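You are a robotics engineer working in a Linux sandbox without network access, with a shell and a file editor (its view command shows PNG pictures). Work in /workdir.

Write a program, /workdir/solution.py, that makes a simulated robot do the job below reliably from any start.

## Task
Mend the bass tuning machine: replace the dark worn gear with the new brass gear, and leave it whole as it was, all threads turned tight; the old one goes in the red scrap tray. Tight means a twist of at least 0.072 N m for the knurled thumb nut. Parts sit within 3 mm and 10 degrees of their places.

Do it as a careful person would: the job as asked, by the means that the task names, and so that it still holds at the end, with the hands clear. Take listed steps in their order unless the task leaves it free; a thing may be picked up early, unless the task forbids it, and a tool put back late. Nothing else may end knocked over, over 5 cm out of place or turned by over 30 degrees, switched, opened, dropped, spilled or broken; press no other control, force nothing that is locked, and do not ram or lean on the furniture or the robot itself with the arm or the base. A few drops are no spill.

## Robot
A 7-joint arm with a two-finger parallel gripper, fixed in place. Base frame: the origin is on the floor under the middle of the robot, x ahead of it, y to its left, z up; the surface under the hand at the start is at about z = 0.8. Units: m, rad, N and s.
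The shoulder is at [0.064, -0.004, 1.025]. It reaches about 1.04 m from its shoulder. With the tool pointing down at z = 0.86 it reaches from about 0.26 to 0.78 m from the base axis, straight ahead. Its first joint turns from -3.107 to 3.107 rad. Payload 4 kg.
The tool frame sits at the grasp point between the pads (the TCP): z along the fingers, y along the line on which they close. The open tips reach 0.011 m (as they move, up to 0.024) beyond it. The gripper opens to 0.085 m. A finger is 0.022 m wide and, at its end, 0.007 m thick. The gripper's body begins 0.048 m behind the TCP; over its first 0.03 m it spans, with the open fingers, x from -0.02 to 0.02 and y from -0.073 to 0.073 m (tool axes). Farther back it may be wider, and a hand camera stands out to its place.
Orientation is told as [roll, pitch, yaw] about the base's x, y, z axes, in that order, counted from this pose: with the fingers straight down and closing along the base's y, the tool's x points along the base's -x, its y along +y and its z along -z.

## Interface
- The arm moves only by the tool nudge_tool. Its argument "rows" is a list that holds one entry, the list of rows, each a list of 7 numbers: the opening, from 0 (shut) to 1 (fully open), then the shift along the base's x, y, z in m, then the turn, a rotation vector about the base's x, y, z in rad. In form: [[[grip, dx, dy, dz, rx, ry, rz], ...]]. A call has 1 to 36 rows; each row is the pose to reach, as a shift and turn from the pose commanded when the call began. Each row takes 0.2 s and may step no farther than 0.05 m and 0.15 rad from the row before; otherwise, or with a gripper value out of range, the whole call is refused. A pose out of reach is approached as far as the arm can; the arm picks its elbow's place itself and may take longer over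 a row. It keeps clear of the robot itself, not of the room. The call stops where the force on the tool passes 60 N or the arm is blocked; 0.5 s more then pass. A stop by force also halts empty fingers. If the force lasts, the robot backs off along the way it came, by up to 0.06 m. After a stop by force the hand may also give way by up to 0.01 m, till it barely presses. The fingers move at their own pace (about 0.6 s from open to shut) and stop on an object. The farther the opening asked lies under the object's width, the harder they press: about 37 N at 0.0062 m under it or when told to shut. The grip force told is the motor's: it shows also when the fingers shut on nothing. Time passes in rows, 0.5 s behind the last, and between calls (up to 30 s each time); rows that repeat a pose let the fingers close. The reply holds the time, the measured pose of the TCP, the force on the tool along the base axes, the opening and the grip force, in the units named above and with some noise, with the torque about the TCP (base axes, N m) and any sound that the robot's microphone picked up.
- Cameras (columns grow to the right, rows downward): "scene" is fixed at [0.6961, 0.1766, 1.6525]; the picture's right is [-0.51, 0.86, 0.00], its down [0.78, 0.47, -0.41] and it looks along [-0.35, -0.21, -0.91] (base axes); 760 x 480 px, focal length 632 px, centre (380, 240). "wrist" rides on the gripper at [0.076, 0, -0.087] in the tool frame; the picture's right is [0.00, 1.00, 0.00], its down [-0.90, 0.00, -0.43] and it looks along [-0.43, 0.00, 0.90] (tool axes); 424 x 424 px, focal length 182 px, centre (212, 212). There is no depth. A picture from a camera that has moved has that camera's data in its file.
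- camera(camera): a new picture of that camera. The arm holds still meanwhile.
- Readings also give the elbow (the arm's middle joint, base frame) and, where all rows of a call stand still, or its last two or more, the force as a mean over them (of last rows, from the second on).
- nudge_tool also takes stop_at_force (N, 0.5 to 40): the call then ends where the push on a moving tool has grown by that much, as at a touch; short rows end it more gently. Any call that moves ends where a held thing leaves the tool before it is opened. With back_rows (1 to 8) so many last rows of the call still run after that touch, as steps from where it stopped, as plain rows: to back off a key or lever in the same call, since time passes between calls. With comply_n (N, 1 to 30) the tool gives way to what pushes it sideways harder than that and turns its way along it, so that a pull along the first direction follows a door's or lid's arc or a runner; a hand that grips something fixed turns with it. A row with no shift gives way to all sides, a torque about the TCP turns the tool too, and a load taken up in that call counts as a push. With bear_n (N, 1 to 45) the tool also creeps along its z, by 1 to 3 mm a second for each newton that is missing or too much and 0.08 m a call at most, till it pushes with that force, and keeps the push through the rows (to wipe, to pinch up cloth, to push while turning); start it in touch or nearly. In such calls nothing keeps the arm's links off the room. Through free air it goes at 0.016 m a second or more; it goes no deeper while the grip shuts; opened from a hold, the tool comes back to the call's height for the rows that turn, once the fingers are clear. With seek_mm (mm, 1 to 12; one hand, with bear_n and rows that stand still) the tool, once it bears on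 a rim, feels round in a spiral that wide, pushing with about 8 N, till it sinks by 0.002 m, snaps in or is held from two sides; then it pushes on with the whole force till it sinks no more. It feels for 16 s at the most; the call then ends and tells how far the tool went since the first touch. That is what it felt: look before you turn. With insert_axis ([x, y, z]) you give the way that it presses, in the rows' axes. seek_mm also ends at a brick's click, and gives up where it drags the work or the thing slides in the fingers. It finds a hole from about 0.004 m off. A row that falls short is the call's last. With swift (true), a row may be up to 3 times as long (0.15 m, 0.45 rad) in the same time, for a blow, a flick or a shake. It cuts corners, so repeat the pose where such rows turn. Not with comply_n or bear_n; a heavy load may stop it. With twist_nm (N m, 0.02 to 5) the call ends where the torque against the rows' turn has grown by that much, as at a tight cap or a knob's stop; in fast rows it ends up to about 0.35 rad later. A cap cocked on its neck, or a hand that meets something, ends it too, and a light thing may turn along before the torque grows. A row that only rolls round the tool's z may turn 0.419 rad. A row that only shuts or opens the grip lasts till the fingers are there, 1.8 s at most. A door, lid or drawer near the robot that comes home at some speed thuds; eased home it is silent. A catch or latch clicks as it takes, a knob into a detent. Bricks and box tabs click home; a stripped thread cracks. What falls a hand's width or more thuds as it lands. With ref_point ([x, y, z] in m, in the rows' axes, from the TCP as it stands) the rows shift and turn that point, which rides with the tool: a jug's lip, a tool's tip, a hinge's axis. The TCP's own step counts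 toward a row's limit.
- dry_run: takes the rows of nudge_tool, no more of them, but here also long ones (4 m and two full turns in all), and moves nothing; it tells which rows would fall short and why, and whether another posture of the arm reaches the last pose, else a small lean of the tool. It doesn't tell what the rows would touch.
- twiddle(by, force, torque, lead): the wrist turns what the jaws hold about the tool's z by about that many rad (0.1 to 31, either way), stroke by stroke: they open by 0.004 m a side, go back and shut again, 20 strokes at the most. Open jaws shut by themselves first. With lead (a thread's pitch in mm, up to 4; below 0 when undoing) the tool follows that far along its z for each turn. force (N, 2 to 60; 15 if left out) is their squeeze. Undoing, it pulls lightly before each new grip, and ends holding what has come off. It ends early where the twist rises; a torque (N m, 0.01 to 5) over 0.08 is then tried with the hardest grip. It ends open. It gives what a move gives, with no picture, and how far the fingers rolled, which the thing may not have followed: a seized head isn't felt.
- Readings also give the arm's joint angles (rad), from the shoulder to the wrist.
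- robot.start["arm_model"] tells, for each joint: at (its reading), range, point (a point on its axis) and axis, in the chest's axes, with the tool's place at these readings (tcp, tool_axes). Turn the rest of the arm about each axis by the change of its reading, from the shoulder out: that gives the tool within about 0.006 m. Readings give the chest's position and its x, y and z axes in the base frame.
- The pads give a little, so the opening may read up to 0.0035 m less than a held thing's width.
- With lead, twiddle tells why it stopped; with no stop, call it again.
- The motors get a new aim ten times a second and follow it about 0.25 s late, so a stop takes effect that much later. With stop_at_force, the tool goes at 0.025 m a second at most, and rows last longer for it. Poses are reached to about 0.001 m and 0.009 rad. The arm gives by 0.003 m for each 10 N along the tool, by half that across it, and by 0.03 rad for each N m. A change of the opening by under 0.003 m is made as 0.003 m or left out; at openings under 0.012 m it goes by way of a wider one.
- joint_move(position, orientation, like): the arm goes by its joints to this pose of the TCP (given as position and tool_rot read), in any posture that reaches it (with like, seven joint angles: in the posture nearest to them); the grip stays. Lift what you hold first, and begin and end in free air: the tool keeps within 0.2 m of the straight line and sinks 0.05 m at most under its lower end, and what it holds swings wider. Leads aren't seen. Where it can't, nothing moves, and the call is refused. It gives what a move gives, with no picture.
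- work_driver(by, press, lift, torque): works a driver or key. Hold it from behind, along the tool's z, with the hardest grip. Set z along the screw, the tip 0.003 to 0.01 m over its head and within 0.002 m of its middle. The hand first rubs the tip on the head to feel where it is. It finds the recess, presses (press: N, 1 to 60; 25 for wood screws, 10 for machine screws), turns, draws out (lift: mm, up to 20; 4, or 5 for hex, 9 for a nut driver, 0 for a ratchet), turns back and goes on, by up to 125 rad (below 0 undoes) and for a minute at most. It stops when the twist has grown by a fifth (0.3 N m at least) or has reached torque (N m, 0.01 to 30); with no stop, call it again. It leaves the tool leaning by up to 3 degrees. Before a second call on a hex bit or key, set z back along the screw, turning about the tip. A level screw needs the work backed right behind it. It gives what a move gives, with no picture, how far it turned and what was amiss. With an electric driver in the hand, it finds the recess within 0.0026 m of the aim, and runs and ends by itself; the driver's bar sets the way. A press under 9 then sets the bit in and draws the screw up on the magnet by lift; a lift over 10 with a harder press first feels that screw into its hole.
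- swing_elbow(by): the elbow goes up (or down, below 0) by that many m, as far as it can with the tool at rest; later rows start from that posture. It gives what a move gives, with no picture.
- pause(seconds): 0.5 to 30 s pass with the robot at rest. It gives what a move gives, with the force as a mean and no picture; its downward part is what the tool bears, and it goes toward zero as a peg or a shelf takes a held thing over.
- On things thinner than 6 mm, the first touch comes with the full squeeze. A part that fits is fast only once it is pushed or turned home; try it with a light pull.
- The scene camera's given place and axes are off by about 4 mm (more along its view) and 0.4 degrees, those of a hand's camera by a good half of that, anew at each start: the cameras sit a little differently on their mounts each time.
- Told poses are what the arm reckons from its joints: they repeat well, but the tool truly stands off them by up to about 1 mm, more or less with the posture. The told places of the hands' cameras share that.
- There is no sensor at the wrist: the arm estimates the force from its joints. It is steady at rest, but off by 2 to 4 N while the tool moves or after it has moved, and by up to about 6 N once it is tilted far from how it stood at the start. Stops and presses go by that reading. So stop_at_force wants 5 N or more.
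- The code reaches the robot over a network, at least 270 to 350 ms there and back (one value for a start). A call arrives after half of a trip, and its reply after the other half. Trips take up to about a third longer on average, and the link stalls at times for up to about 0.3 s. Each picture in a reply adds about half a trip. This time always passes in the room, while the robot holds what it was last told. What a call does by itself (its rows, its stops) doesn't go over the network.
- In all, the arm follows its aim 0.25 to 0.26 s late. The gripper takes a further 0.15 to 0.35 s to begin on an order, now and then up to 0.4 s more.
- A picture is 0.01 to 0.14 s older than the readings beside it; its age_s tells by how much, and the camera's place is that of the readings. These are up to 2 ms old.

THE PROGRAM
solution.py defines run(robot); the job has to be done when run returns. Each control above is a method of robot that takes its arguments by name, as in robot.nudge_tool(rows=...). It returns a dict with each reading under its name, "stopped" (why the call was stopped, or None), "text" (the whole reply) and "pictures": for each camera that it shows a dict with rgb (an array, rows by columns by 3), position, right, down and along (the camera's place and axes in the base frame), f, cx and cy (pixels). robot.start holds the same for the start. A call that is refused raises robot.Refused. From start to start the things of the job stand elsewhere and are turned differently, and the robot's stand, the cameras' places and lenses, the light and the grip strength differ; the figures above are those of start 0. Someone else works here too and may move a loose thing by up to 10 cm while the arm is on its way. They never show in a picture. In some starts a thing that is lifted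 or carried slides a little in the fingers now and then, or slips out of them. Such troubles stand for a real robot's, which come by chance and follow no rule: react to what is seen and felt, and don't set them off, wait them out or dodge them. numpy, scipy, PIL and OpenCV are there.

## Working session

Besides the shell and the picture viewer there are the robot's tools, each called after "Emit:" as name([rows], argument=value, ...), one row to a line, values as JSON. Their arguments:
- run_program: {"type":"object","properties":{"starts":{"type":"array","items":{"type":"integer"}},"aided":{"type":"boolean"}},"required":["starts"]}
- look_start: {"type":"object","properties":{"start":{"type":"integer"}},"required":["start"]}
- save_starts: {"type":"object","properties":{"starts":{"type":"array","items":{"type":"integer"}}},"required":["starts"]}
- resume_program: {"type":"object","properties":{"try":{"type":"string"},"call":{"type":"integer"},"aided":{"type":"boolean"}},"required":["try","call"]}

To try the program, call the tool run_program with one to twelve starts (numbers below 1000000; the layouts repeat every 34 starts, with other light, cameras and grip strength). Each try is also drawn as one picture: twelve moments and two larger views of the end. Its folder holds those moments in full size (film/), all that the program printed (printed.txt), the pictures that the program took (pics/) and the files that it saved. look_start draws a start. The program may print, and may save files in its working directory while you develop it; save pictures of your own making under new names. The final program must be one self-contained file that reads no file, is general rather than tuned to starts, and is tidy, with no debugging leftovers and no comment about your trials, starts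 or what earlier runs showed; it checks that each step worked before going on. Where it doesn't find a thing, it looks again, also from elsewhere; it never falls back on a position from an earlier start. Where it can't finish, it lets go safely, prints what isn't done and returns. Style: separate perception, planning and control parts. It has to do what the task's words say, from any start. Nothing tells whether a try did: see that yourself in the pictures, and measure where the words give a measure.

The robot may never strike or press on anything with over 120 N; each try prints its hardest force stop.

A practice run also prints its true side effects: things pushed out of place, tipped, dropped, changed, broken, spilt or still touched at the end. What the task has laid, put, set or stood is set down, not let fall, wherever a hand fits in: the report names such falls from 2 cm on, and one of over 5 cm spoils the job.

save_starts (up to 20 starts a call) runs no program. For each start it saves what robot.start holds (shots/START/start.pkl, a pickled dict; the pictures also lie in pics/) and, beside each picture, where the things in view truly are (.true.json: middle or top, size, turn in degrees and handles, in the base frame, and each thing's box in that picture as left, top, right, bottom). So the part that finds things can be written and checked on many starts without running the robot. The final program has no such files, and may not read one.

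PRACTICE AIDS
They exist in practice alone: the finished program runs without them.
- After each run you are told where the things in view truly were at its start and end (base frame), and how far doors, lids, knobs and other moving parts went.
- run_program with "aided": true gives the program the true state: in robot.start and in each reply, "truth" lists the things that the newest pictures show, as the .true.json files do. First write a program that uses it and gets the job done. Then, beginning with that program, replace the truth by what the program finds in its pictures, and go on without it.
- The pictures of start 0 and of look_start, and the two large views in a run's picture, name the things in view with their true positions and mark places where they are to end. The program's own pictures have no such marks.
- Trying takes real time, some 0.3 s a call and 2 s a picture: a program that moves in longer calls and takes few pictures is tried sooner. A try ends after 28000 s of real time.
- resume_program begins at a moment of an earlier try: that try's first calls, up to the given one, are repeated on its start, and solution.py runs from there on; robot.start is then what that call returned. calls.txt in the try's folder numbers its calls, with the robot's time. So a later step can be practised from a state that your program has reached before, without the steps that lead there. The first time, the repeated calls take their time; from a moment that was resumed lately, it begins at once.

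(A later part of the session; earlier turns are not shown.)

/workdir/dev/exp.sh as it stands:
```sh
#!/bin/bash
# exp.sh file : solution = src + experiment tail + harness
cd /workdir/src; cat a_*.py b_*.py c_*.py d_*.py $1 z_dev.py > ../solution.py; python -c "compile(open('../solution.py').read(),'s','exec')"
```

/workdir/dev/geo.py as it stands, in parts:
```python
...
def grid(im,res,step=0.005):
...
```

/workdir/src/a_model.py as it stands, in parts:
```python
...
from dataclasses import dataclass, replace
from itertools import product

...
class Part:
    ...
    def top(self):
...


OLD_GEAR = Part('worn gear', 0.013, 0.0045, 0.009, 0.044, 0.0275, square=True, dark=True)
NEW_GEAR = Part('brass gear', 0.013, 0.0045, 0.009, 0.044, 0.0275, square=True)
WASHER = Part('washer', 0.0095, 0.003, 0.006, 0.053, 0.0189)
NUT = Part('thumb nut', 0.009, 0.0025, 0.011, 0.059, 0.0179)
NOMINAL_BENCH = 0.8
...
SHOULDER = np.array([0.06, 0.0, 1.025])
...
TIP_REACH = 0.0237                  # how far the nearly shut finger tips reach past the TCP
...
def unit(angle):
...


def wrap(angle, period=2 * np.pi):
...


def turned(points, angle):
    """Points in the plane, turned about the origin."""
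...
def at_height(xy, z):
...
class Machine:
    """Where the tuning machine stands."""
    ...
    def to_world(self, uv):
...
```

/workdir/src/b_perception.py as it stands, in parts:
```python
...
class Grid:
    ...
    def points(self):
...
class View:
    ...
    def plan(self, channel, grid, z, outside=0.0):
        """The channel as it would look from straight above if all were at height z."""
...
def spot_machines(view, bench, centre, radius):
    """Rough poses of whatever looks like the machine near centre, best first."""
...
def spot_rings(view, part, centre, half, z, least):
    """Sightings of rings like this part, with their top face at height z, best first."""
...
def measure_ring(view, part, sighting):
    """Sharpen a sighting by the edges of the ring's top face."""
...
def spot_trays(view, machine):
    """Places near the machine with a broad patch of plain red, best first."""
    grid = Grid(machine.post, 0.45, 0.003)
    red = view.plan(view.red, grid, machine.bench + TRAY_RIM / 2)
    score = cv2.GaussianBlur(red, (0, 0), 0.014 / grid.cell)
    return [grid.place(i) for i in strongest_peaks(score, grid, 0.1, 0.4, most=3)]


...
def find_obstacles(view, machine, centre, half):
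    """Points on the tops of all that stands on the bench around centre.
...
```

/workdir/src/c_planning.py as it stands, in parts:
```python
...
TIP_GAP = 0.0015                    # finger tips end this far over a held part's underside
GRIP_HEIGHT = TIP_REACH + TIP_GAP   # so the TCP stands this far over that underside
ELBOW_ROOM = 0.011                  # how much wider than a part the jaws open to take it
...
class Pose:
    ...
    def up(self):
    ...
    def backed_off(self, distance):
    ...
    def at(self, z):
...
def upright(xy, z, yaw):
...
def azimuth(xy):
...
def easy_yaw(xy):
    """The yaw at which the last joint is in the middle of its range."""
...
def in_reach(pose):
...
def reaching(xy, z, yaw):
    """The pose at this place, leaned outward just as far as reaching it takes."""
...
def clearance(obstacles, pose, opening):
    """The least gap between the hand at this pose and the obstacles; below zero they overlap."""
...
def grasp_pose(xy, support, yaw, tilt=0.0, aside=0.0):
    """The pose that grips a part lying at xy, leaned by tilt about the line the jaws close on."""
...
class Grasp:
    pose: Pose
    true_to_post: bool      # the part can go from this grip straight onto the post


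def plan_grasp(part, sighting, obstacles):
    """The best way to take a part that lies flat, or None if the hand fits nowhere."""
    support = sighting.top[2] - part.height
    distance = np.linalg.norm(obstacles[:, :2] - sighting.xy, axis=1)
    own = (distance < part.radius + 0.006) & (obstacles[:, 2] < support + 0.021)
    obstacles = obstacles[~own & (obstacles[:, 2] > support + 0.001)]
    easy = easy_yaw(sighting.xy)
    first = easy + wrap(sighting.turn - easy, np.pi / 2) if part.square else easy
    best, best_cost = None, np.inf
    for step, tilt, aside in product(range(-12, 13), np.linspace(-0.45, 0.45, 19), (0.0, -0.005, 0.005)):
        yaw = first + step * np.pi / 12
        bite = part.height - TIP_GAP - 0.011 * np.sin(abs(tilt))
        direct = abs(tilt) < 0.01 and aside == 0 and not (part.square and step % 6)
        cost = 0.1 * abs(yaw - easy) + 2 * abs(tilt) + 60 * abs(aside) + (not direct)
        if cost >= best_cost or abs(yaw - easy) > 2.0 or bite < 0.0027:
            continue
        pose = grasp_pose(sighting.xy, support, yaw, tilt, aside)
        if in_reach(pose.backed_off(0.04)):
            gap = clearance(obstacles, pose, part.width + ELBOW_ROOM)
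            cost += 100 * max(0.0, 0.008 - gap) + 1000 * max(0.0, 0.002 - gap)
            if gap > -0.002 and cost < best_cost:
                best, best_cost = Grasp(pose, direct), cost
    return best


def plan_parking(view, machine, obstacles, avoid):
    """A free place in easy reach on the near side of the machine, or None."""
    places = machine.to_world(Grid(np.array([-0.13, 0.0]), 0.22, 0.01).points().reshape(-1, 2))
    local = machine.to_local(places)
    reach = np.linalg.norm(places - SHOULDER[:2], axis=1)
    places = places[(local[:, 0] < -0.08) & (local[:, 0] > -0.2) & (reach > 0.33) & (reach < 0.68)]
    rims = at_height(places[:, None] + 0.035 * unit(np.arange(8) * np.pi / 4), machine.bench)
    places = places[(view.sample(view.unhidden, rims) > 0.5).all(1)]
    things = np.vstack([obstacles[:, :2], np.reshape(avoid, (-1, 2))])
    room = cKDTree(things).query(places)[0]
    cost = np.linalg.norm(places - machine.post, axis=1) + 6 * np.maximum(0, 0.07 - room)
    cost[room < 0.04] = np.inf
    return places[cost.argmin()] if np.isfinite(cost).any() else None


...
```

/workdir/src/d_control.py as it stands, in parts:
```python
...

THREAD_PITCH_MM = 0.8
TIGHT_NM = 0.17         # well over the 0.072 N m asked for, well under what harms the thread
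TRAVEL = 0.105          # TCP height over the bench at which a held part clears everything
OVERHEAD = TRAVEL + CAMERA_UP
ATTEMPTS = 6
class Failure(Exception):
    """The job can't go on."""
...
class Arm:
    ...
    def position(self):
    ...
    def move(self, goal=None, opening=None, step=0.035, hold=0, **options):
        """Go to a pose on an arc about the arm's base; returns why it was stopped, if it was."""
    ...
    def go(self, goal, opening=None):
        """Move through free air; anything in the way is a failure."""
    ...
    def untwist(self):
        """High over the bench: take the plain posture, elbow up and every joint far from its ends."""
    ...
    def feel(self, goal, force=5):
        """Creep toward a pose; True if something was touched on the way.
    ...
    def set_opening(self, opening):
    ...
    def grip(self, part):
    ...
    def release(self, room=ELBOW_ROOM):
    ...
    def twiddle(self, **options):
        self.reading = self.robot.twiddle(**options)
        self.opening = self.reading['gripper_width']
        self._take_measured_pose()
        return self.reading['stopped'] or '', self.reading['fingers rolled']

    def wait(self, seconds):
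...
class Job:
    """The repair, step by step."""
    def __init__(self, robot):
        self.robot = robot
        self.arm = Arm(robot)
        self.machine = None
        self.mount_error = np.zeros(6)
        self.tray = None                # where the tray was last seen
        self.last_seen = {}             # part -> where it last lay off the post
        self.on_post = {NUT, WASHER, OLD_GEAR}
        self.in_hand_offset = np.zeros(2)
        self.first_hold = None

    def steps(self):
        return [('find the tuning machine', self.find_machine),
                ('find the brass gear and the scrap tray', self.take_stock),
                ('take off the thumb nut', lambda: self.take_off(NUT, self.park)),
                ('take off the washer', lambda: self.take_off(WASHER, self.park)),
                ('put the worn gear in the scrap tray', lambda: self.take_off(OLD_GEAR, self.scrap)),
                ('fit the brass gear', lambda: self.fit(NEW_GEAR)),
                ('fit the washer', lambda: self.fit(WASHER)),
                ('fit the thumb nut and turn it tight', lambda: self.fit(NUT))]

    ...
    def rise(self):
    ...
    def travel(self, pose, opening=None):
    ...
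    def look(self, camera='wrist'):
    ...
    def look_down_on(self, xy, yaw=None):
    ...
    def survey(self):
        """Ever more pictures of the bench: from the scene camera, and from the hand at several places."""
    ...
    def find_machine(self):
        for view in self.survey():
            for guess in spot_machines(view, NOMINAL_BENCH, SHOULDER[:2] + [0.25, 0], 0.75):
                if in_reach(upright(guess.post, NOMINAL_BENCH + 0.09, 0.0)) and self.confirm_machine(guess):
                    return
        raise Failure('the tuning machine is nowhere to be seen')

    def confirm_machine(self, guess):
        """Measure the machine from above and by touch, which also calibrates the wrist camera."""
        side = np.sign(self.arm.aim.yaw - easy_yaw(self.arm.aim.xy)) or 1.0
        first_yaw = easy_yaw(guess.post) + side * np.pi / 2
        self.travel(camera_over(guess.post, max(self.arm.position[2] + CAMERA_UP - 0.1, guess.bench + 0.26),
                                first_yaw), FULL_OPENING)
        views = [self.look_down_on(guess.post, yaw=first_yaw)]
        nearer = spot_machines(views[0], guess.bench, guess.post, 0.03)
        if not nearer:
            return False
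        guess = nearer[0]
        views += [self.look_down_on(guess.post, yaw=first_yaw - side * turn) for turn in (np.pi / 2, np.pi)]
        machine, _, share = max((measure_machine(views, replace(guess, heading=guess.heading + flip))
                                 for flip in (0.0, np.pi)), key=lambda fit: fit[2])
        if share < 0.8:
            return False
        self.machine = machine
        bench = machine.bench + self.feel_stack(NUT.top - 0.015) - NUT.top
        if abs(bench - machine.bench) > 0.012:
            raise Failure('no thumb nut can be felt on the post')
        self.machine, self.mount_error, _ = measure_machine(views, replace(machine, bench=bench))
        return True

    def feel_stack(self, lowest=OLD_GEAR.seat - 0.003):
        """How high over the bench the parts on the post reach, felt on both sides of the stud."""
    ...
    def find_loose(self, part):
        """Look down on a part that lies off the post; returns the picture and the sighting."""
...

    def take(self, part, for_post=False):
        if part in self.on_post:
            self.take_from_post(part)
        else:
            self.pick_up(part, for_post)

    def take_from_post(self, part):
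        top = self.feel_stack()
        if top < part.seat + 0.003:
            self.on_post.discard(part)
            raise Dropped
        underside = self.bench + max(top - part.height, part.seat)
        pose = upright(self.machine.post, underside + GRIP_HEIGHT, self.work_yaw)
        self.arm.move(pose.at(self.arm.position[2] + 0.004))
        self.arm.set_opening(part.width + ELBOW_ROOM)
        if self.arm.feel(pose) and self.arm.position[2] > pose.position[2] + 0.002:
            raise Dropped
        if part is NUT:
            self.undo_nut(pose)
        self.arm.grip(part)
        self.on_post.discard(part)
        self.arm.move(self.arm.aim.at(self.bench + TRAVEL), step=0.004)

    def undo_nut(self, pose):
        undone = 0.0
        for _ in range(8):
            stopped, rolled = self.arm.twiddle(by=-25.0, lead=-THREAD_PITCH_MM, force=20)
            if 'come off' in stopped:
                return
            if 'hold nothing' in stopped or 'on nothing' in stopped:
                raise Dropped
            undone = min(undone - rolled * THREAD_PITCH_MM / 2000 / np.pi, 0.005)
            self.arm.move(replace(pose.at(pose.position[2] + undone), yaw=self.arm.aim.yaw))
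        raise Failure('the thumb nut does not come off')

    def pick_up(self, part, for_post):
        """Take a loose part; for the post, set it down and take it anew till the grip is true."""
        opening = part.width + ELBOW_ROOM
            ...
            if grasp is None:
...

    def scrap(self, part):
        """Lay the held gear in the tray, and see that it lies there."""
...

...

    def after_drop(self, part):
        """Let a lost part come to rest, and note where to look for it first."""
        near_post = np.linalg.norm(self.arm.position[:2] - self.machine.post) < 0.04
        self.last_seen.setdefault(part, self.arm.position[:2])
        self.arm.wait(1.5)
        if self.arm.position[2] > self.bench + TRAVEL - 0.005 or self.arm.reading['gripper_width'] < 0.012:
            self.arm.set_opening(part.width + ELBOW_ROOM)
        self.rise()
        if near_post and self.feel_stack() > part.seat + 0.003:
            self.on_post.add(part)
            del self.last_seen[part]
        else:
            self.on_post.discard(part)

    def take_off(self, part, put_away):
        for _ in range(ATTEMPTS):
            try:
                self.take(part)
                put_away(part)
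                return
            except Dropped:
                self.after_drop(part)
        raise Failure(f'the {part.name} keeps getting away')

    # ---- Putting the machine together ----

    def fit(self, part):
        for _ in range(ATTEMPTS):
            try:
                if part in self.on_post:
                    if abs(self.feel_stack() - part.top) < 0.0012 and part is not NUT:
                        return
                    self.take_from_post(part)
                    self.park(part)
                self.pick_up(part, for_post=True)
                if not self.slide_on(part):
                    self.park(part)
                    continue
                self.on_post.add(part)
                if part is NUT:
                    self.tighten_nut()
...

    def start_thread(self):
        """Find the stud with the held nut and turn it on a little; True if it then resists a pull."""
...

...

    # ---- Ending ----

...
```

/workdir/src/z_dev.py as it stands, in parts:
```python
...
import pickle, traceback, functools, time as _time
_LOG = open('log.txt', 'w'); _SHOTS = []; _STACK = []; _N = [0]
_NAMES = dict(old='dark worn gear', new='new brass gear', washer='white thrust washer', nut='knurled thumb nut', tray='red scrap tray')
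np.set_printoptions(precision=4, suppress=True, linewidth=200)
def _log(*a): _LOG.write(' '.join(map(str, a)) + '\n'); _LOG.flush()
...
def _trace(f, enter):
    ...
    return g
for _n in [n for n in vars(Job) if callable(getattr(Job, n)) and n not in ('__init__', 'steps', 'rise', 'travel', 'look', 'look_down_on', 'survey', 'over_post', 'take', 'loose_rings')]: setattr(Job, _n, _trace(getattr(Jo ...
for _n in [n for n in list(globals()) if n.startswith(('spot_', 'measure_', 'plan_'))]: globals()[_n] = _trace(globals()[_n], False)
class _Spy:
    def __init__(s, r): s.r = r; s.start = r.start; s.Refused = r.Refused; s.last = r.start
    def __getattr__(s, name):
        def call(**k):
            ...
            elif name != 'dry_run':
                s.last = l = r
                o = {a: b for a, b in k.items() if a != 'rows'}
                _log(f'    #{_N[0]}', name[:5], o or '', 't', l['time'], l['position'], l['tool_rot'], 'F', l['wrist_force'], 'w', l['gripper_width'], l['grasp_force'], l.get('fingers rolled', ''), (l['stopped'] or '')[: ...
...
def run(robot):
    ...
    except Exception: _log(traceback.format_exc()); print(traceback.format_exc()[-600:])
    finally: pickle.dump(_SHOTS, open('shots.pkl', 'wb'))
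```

```bash
cd /workdir; python - <<'E'
p='src/d_control.py'; s=open(p).read()
def rep(a,b):
    global s
    assert s.count(a)==1,(s.count(a),a); s=s.replace(a,b)
def between(a,b,new):
    global s
    i=s.index(a); j=s.index(b,i); s=s[:i]+new+s[j:]
rep('''        self.tray = None                # where the tray was last seen
''','''        self.overview = None            # the picture in which the machine was first spotted
        self.tray = None                # where the tray was last seen
''')
rep('''        self.in_hand_offset = np.zeros(2)
        self.first_hold = None
''','')
rep('''        for view in self.survey():
            for guess in spot_machines(view, NOMINAL_BENCH, SHOULDER[:2] + [0.25, 0], 0.75):
                if in_reach(upright(guess.post, NOMINAL_BENCH + 0.09, 0.0)) and self.confirm_machine(guess):
                    return
''','''        self.arm.untwist()
        for view in self.survey():
            for guess in spot_machines(view, NOMINAL_BENCH, SHOULDER[:2] + [0.25, 0], 0.75):
                if in_reach(upright(guess.post, NOMINAL_BENCH + 0.09, 0.0)) and self.confirm_machine(guess):
                    self.overview = view
                    return
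''')
rep('''        side = np.sign(self.arm.aim.yaw - easy_yaw(self.arm.aim.xy)) or 1.0
        first_yaw = easy_yaw(guess.post) + side * np.pi / 2
''','''        first_yaw = easy_yaw(guess.post) + np.pi / 2
''')
rep("yaw=first_yaw - side * turn)","yaw=first_yaw - turn)")
rep('''            for view in self.survey():
                yield from spot_trays''','''            for view in chain([self.overview], self.survey()):
                yield from spot_trays''')
rep('''            for view in self.survey():
                sightings = self.loose_rings''','''            first = [] if part in self.last_seen else [self.overview]
            for view in chain(first, self.survey()):
                sightings = self.loose_rings''')
between('    def take(self, part','    def take_from_post','')
between('    def pick_up(self','    def scrap(self','''    def pick_up(self, part, plan=plan_grasp):
        """Find a loose part and shut the fingers on it; returns the grasp and the sighting."""
        for attempt in range(ATTEMPTS):
            view, sighting = self.find_loose(part)
            grasp = plan(part, sighting, find_obstacles(view, self.machine, sighting.xy, 0.11))
            if grasp is None:
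                raise Failure(f'the hand finds no room round the {part.name}')
            pose, near = grasp.pose, grasp.pose.backed_off(0.04)
            high = near.at(self.bench + TRAVEL)
            self.travel(high if in_reach(high) else reaching(high.xy, high.position[2], high.yaw),
                        part.width + ELBOW_ROOM)
            self.arm.go(near)
            if self.arm.feel(pose.backed_off(0.02)):
                continue
            view = self.look()
            again = spot_rings(view, part, sighting.xy, 0.012, sighting.top[2], 0.6)
            if not again or np.linalg.norm(measure_ring(view, part, again[0]).xy - sighting.xy) > 0.003 + 0.002 * attempt:
                continue
            if abs(grasp.tilt) > 0.1:
                self.arm.feel(pose.at(pose.position[2] + 0.002))
            self.arm.feel(pose.at(pose.position[2] - 0.005))
            rest = self.arm.position[2] + TIP_GAP - pose.position[2]
            if rest > 0.008:
                continue
            self.arm.move(pose.at(pose.position[2] + max(rest, -0.001) - 0.001 * abs(grasp.tilt)), hold=1)
            self.arm.grip(part)
            del self.last_seen[part]
            return grasp, sighting
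        raise Failure(f'the {part.name} could not be picked up')

    def park(self, part, tilt=0.0, room=0.07):
        """Set the held part down on a free piece of the bench, with the tilt it was taken at."""
        avoid = list(self.last_seen.values())
        for v in (0.0, -0.12, 0.12):
            zone = self.machine.to_world((-0.11, v))
            view = self.look_down_on(zone, self.work_yaw)
            xy = plan_parking(view, self.machine, find_obstacles(view, self.machine, zone, 0.3), avoid, room)
            if xy is None:
                continue
            if self.set_down(part, grasp_pose(xy, self.bench, self.work_yaw, tilt)):
                return
            avoid.append(xy)
        raise Failure(f'there is no free place to set the {part.name} down')

    def set_down(self, part, pose):
        """Lower the held part and let go of it, unless something stops it short of the pose."""
        self.travel(pose.at(self.bench + TRAVEL))
        self.arm.go(pose.at(pose.position[2] + 0.035))
        self.arm.feel(pose.at(pose.position[2] - 0.006))
        if self.arm.position[2] > pose.position[2] + 0.007:
            return False
        self.arm.release()
        self.last_seen[part] = pose.backed_off(-TIP_REACH).xy
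        self.rise()
        return True

    def right_nut(self):
        """Stand the nut on its rim, from where it topples onto its collar: right way up."""
        grasp, sighting = self.pick_up(NUT, plan_tipping)
        if not self.set_down(NUT, tipped_pose(sighting.xy, self.bench, grasp.pose.yaw)):
            self.park(NUT, grasp.tilt)

''')
between('    def after_drop','    def start_thread','''    def after_drop(self, part):
        """Let a lost part come to rest, and note where to look for it first."""
        self.last_seen.setdefault(part, self.arm.position[:2])
        self.arm.wait(1.5)
        if self.arm.reading['gripper_width'] < 0.012:
            self.arm.set_opening(part.width + ELBOW_ROOM)
        if self.feel_stack() > part.seat + 0.003:
            self.on_post.add(part)
            del self.last_seen[part]
        else:
            self.on_post.discard(part)

    def take_off(self, part):
        """Take a part off the post: the worn gear for the scrap tray, the others to be set aside."""
        for _ in range(ATTEMPTS):
            try:
                tilt = 0.0
                if part in self.on_post:
                    self.take_from_post(part)
                else:
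                    tilt = self.pick_up(part)[0].tilt
                return self.scrap(part) if part is OLD_GEAR else self.park(part, tilt)
            except Dropped:
                self.after_drop(part)
        raise Failure(f'the {part.name} keeps getting away')

    # ---- Putting the machine together ----

    def fit(self, part):
        """Put a part on the post and check by touch that it is home; if not, begin anew."""
        would_not_go = False
        for _ in range(ATTEMPTS):
            try:
                if part in self.on_post:
                    if part is not NUT and self.is_home(part):
                        return
                    self.take_from_post(part)
                if self.arm.held:
                    self.park(part, room=0.11)
                if would_not_go and part is NUT:
                    self.right_nut()
                would_not_go = False
                offset, turn = self.take_true(part)
                if self.put_on(part, offset, turn) and self.is_home(part):
                    return
                would_not_go = True
            except Dropped:
                self.after_drop(part)
        raise Failure(f'the {part.name} does not go home on the post')

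    def is_home(self, part):
        return abs(self.feel_stack() - part.top) < 0.0012

    def take_true(self, part):
        """Take a part and bring it to the machine, anew till it sits level and unshifted in the hand.

        Returns how far along the pads its middle is from the TCP, and the turn of its bore.
        """
        for _ in range(ATTEMPTS):
            grasp, sighting = self.pick_up(part)
            if grasp.true_to_post:
                offset = (sighting.xy - self.arm.position[:2]) @ unit(self.arm.aim.yaw)
                before = self.see_held(part)
                self.travel(upright(self.machine.to_world((-0.04, 0)), self.bench + TRAVEL, self.work_yaw))
                after = self.see_held(part)
                if before is None or after is None:
                    return offset, 0.0
                if np.linalg.norm(after.xy - before.xy) < 0.0025 and abs(after.turn) < 0.2:
                    return offset, after.turn
            self.park(part, grasp.tilt)
        raise Failure(f'the {part.name} does not stay put in the hand')

    def see_held(self, part):
        """A sighting of the held part from the TCP, in the level hand's own axes; or None."""
        view, pose = self.look(), self.arm.measured
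        sightings = spot_rings(view, part, pose.xy, 0.009, pose.position[2] - GRIP_HEIGHT + part.height, 0.4)
        if not sightings:
            return None
        seen = measure_ring(view, part, sightings[0])
        return replace(seen, top=at_height(turned(seen.xy - pose.xy, -pose.yaw), 0.0),
                       turn=wrap(seen.turn - pose.yaw, np.pi / 2) if part.square else 0.0)

    def put_on(self, part, offset, turn):
        """Lower the held part over the post and drive it home; False if it won't go."""
        yaw = self.work_yaw + (START_TURN / 2 if part is NUT else -turn)
        xy = self.machine.post - offset * unit(yaw)
        home = self.bench + part.seat + GRIP_HEIGHT
        self.travel(upright(xy, self.bench + TRAVEL - 0.002, yaw))
        self.arm.feel(upright(xy, home - 0.006, yaw), force=6)
        if not (self.start_thread(home) if part is NUT else self.seek_seat(part, home)):
            return False
        self.on_post.add(part)
        if part is NUT:
            return self.tighten_nut(home)
        self.arm.release()
        return True

    def seek_seat(self, part, home):
        """Feel round, and turn a square bore to and fro, till the TCP has sunk to home."""
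        for twist in (0.0, 0.08, -0.16, 0.24):
            if self.arm.position[2] < home + 0.002:
                break
            if part.square:
                self.arm.move(replace(self.arm.aim, yaw=self.arm.aim.yaw + twist))
            self.arm.move(hold=1, bear_n=8, seek_mm=3)
            self.arm.feel(self.arm.aim.at(home - 0.006), force=6)
        return self.arm.position[2] < home + 0.002

''')
between('    def start_thread','    # ---- Ending','''    def start_thread(self, home):
        """Find the stud with the held nut and turn it on a little; True if it then resists a pull."""
        self.arm.move(hold=1, bear_n=6, seek_mm=3)
        if self.arm.position[2] < home + 0.0005:        # upside down, it slides past the thread
            return False
        aim = self.arm.aim
        self.arm.move(upright(aim.xy, aim.position[2], aim.yaw - START_TURN), bear_n=5)
        z = self.arm.position[2]
        self.arm.move(self.arm.aim.at(z + 0.007), step=0.002, hold=1, stop_at_force=8)
        if self.arm.position[2] > z + 0.002:
            return False
        self.arm.move(hold=3, bear_n=3)
        return True

    def tighten_nut(self, home):
        """Run the nut down till a fresh stroke at the full twist no longer turns it."""
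        self.arm.held = None
        start, total = self.arm.position[2], 0.0
        for _ in range(10):
            stopped, rolled = self.arm.twiddle(by=25.0, lead=THREAD_PITCH_MM, force=20, torque=TIGHT_NM)
            if 'torque asked' in stopped and rolled < 0.4:
                return True
            total += rolled
            if total > 1.5 * THREAD_TURN:
                break
            z = max(start - total * THREAD_PITCH_MM / 2000 / np.pi, home + 0.002)
            self.arm.move(upright(self.machine.post, z, self.arm.aim.yaw))
        return False

''')
rep('''            if 'hold nothing' in stopped or 'on nothing' in stopped:
                raise Dropped
            undone''','''            undone''')
rep('''        return self.reading['stopped'] or '', self.reading['fingers rolled']
''','''        stopped = self.reading['stopped'] or ''
        if 'nothing' in stopped:
            raise Dropped
        return stopped, self.reading['fingers rolled']
''')
rep('''THREAD_PITCH_MM = 0.8
''','''THREAD_PITCH_MM = 0.8
THREAD_TURN = 40.0      # from the thread's start to the seat
START_TURN = 2.4        # how far the nut is turned on before the fingers first let go
''')
rep("lambda: self.take_off(NUT, self.park)","lambda: self.take_off(NUT)")
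rep("lambda: self.take_off(WASHER, self.park)","lambda: self.take_off(WASHER)")
rep("lambda: self.take_off(OLD_GEAR, self.scrap)","lambda: self.take_off(OLD_GEAR)")
open(p,'w').write(s)

p='src/a_model.py'; s=open(p).read()
rep("from itertools import product","from itertools import chain, product")
open(p,'w').write(s)
p='src/b_perception.py'; s=open(p).read()
rep('''    score = cv2.GaussianBlur(red, (0, 0), 0.014 / grid.cell)
''','''    score = cv2.GaussianBlur(red, (0, 0), 0.014 / grid.cell)
    score[np.linalg.norm(grid.points() - machine.post, axis=-1) > 0.4] = 0
''')
open(p,'w').write(s)
p='src/c_planning.py'; s=open(p).read()
rep('''    pose: Pose
    true_to_post''','''    pose: Pose
    tilt: float
    true_to_post''')
rep("Grasp(pose, direct)","Grasp(pose, tilt, direct)")
between("def plan_grasp","    easy = easy_yaw",'''def others_round(part, sighting, obstacles):
    """The obstacles without the part itself and without what it lies on."""
    support = sighting.top[2] - part.height
    distance = np.linalg.norm(obstacles[:, :2] - sighting.xy, axis=1)
    own = (distance < part.radius + 0.006) & (obstacles[:, 2] < support + 0.021)
    return obstacles[~own & (obstacles[:, 2] > support + 0.001)]


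def plan_grasp(part, sighting, obstacles):
    """The best way to take a part that lies flat, or None if the hand fits nowhere."""
    support, obstacles = sighting.top[2] - part.height, others_round(part, sighting, obstacles)
''')
rep('''def plan_parking(view, machine, obstacles, avoid):
    """A free place in easy reach on the near side of the machine, or None."""''','''def tipped_pose(xy, support, yaw):
    """Where a tipping grasp ends: leaned the other way, so that the part is on its rim."""
    return grasp_pose(xy, support, yaw, -np.pi / 4)


def plan_tipping(part, sighting, obstacles):
    """A grasp that leans far to one side and has room to swing over to the other, or None."""
    support, obstacles = sighting.top[2] - part.height, others_round(part, sighting, obstacles)
    tilt, options = np.radians(50), []
    for turn in np.radians([90, -90, 70, -70, 110, -110]):
        yaw = easy_yaw(sighting.xy) + turn
        poses = grasp_pose(sighting.xy, support, yaw, tilt, -0.0034), tipped_pose(sighting.xy, support, yaw)
        gap = min(clearance(obstacles, pose, part.width + ELBOW_ROOM) for pose in poses)
        if gap > 0 and all(in_reach(pose.at(support + 0.11)) for pose in poses):
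            options.append((min(gap, 0.02), Grasp(poses[0], tilt, False)))
    return max(options, key=lambda option: option[0], default=(0, None))[1]


def plan_parking(view, machine, obstacles, avoid, wanted_room):
    """A free place in easy reach on the near side of the machine, or None."""''')
rep("np.maximum(0, 0.07 - room)","np.maximum(0, wanted_room - room)")
open(p,'w').write(s)

p='src/z_dev.py'; s=open(p).read()
rep("'over_post', 'take', 'loose_rings')","'over_post', 'loose_rings', 'is_home')")
rep("for _n in [n for n in list(globals()) if n.startswith(('spot_', 'measure_', 'plan_'))]: globals()[_n] = _trace(globals()[_n], False)",
"for _n in [n for n in list(globals()) if n.startswith(('spot_', 'measure_', 'plan_'))]: globals()[_n] = _trace(globals()[_n], False)\nJob.pick_up.__wrapped__.__defaults__ = (plan_grasp,)")
rep("                s.last = l = r\n","                s.last = l = r; j = r['joint angles']; _J[:] = np.maximum(_J, np.abs([j[0] - azimuth(r['position']), j[2], j[4], j[6]])) if _N[0] > 1 else 0\n")
rep("_N = [0]\n","_N = [0]; _J = np.zeros(4)\n")
rep("    finally: pickle","    finally: _log('JOINTS', _J.round(1)); pickle")
open(p,'w').write(s)
E
cat > dev/e1.py <<'E'

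def run(robot):
    job = Job(robot); arm = job.arm
    job.machine = m = Machine(np.array([0.7146, 0.0197]), 0.002, 0.8002)
    job.mount_error = np.array([0.0001, -0.001, 0.0019, -0.0031, -0.0016, -0.0008])
    job.on_post = {NEW_GEAR, WASHER}; job.last_seen[NUT] = np.array([0.6149, -0.071]); arm.opening = 0.012
    job.tighten_nut = lambda home: (_log('SAY caught'), arm.move(upright(arm.aim.xy, arm.aim.position[2] + 0.001, arm.aim.yaw + 3.0)), arm.move(arm.aim.at(0.905), step=0.004), job.on_post.discard(NUT), job.park(NUT, room=0.11), 1 / 0)
    try: job.fit(NUT)
    except ZeroDivisionError: pass
    for k in range(4):
        job.right_nut()
    job.find_loose(NUT)
E
dev/exp.sh ../dev/e1.py
```

```text
(no output)
```

Emit:
resume_program(try="018_start19", call=164, aided=true)

```text
start 19: the program ran to its end; ended at 707 s after 105 calls; force stops 0; side effects: spare pickup tipped; spare pickup was pushed out of place; picture: runs/022_start19/film.png
truly, at the start (base frame, m): new brass gear middle [0.628, 0.012, 0.805], turned -177.0 degrees; white thrust washer middle [0.715, 0.02, 0.856], turned -90.0 degrees; knurled thumb nut middle [0.715, 0.02, 0.864], turned -90.0 degrees; dark worn gear middle [0.715, 0.02, 0.848], turned -90.0 degrees; scrap top [0.704, 0.186, 0.804], turned -72.0 degrees
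truly, at the end (base frame, m): new brass gear middle [0.715, 0.02, 0.849], turned 179.0 degrees; white thrust washer middle [0.715, 0.02, 0.856], turned -112.0 degrees; knurled thumb nut middle [0.564, 0.016, 0.808], turned -179.0 degrees; dark worn gear middle [0.705, 0.185, 0.808], turned -90.0 degrees; scrap top [0.704, 0.186, 0.804], turned -72.0 degrees; cream spare pickup middle [0.62, 0.079, 0.81], turned -14.0 degrees; red scrap tray middle [0.704, 0.186, 0.81], turned -72.0 degrees; second tuning peg middle [0.798, 0.151, 0.833], turned to -0.0 degrees (shut 0.0, open 360.0); third tuning peg middle [0.798, 0.117, 0.833], turned to -0.0 degrees (shut 0.0, open 360.0); first tuning peg middle [0.798, 0.185, 0.833], turned to -0.0 degrees (shut 0.0, open 360.0); cork-faced neck rest middle [0.85, 0.3, 0.818], turned -90.0 degrees
truly, parts that move: third tuning peg turns from 0 (shut) to 360 (open) degrees: -0 at the start, -0 to -0 on the way, -0 at the end; second tuning peg turns from 0 (shut) to 360 (open) degrees: -0 at the start, -0 to -0 on the way, -0 at the end; first tuning peg turns from 0 (shut) to 360 (open) degrees: -0 at the start, -0 to -0 on the way, -0 at the end; sixth tuning peg turns from 0 (shut) to 360 (open) degrees: 0 at the start, 0 to 0 on the way, 0 at the end; fifth tuning peg turns from 0 (shut) to 360 (open) degrees: 0 at the start, 0 to 0 on the way, 0 at the end; fourth tuning peg turns from 0 (shut) to 360 (open) degrees: 0 at the start, 0 to 0 on the way, 0 at the end; control plate tone knob turns from 0 (shut) to 300 (open) degrees: 0 at the start, 0 to 0 on the way, 0 at the end; control plate volume knob turns from 0 (shut) to 300 (open) degrees: 0 at the start, 0 to 0 on the way, 0 at the end
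^^^^^^^
  File "solution.py", line 1159, in take_true
    grasp, sighting = self.pick_up(part)
                      ~~~~~~~~~~~~^^^^^^
  File "solution.py", line 1302, in g
    try: r = f(*a, **k)
             ~^^^^^^^^^
  File "solution.py", line 1012, in pick_up
    view, sighting = self.find_loose(part)
                     ~~~~~~~~~~~~~~~^^^^^^
  File "solution.py", line 1302, in g
    try: r = f(*a, **k)
             ~^^^^^^^^^
  File "solution.py", line 978, in find_loose
    raise Failure(f'the {part.name} is nowhere to be seen')
<run_path>.Failure: the thumb nut is nowhere to be seen
```

```bash
cd /workdir; grep -E 'SAY|Error|Failure|^>+ (right|put_on|start_thr|after)|= (start_thr|plan_tip|plan_park|find_loose)|JOINT|SHOT.*nut\[' runs/022_start19/log.txt | sed 's/old.*nut\[/nut[/; s/new.*nut\[/nut[/; s/ tray.*//' | cut -c1-120 | awk '!/SHOT/{print;next}{printf "%s ",$4}'
```

```text
  = find_loose [S([ 0.6152 -0.071   0.8112] 0 1.00)]
nut[0.615, nut[0.674, >> put_on [thumb nut 0.0004 0.0000]
>>> start_thread [0.8844]
  = start_thread False
nut[0.529,   = plan_parking [0.5646 0.0194]
>> after_drop [thumb nut]
>> right_nut []
nut[0.564,   = find_loose [S([0.5642 0.0193 0.8112] 0 1.00)]
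  = plan_tipping G(P([0.5647 0.0045 0.8254] 4.75 [0.87 0.03]) False)
nut[0.564, nut[0.564, nut[0.564, nut[0.564, nut[0.564,   = find_loose [S([ 0.8869 -0.185   0.8112] 0 0.81)]
nut[0.564, nut[0.564,   = plan_parking [0.6045 0.0795]
>> after_drop [thumb nut]
nut[0.564, nut[0.564, nut[0.564, nut[0.564, nut[0.564, nut[0.564, nut[0.564, nut[0.564, nut[0.564, nut[0.564, nut[0.564, nut[0.564, nut[0.564, !! find_loose Failure('the thumb nut is nowhere to be seen')
!! pick_up Failure('the thumb nut is nowhere to be seen')
!! take_true Failure('the thumb nut is nowhere to be seen')
!! fit Failure('the thumb nut is nowhere to be seen')
    raise Failure(f'the {part.name} is nowhere to be seen')
<run_path>.Failure: the thumb nut is nowhere to be seen
JOINTS [0.8 0.7 0.7 2.1]
```

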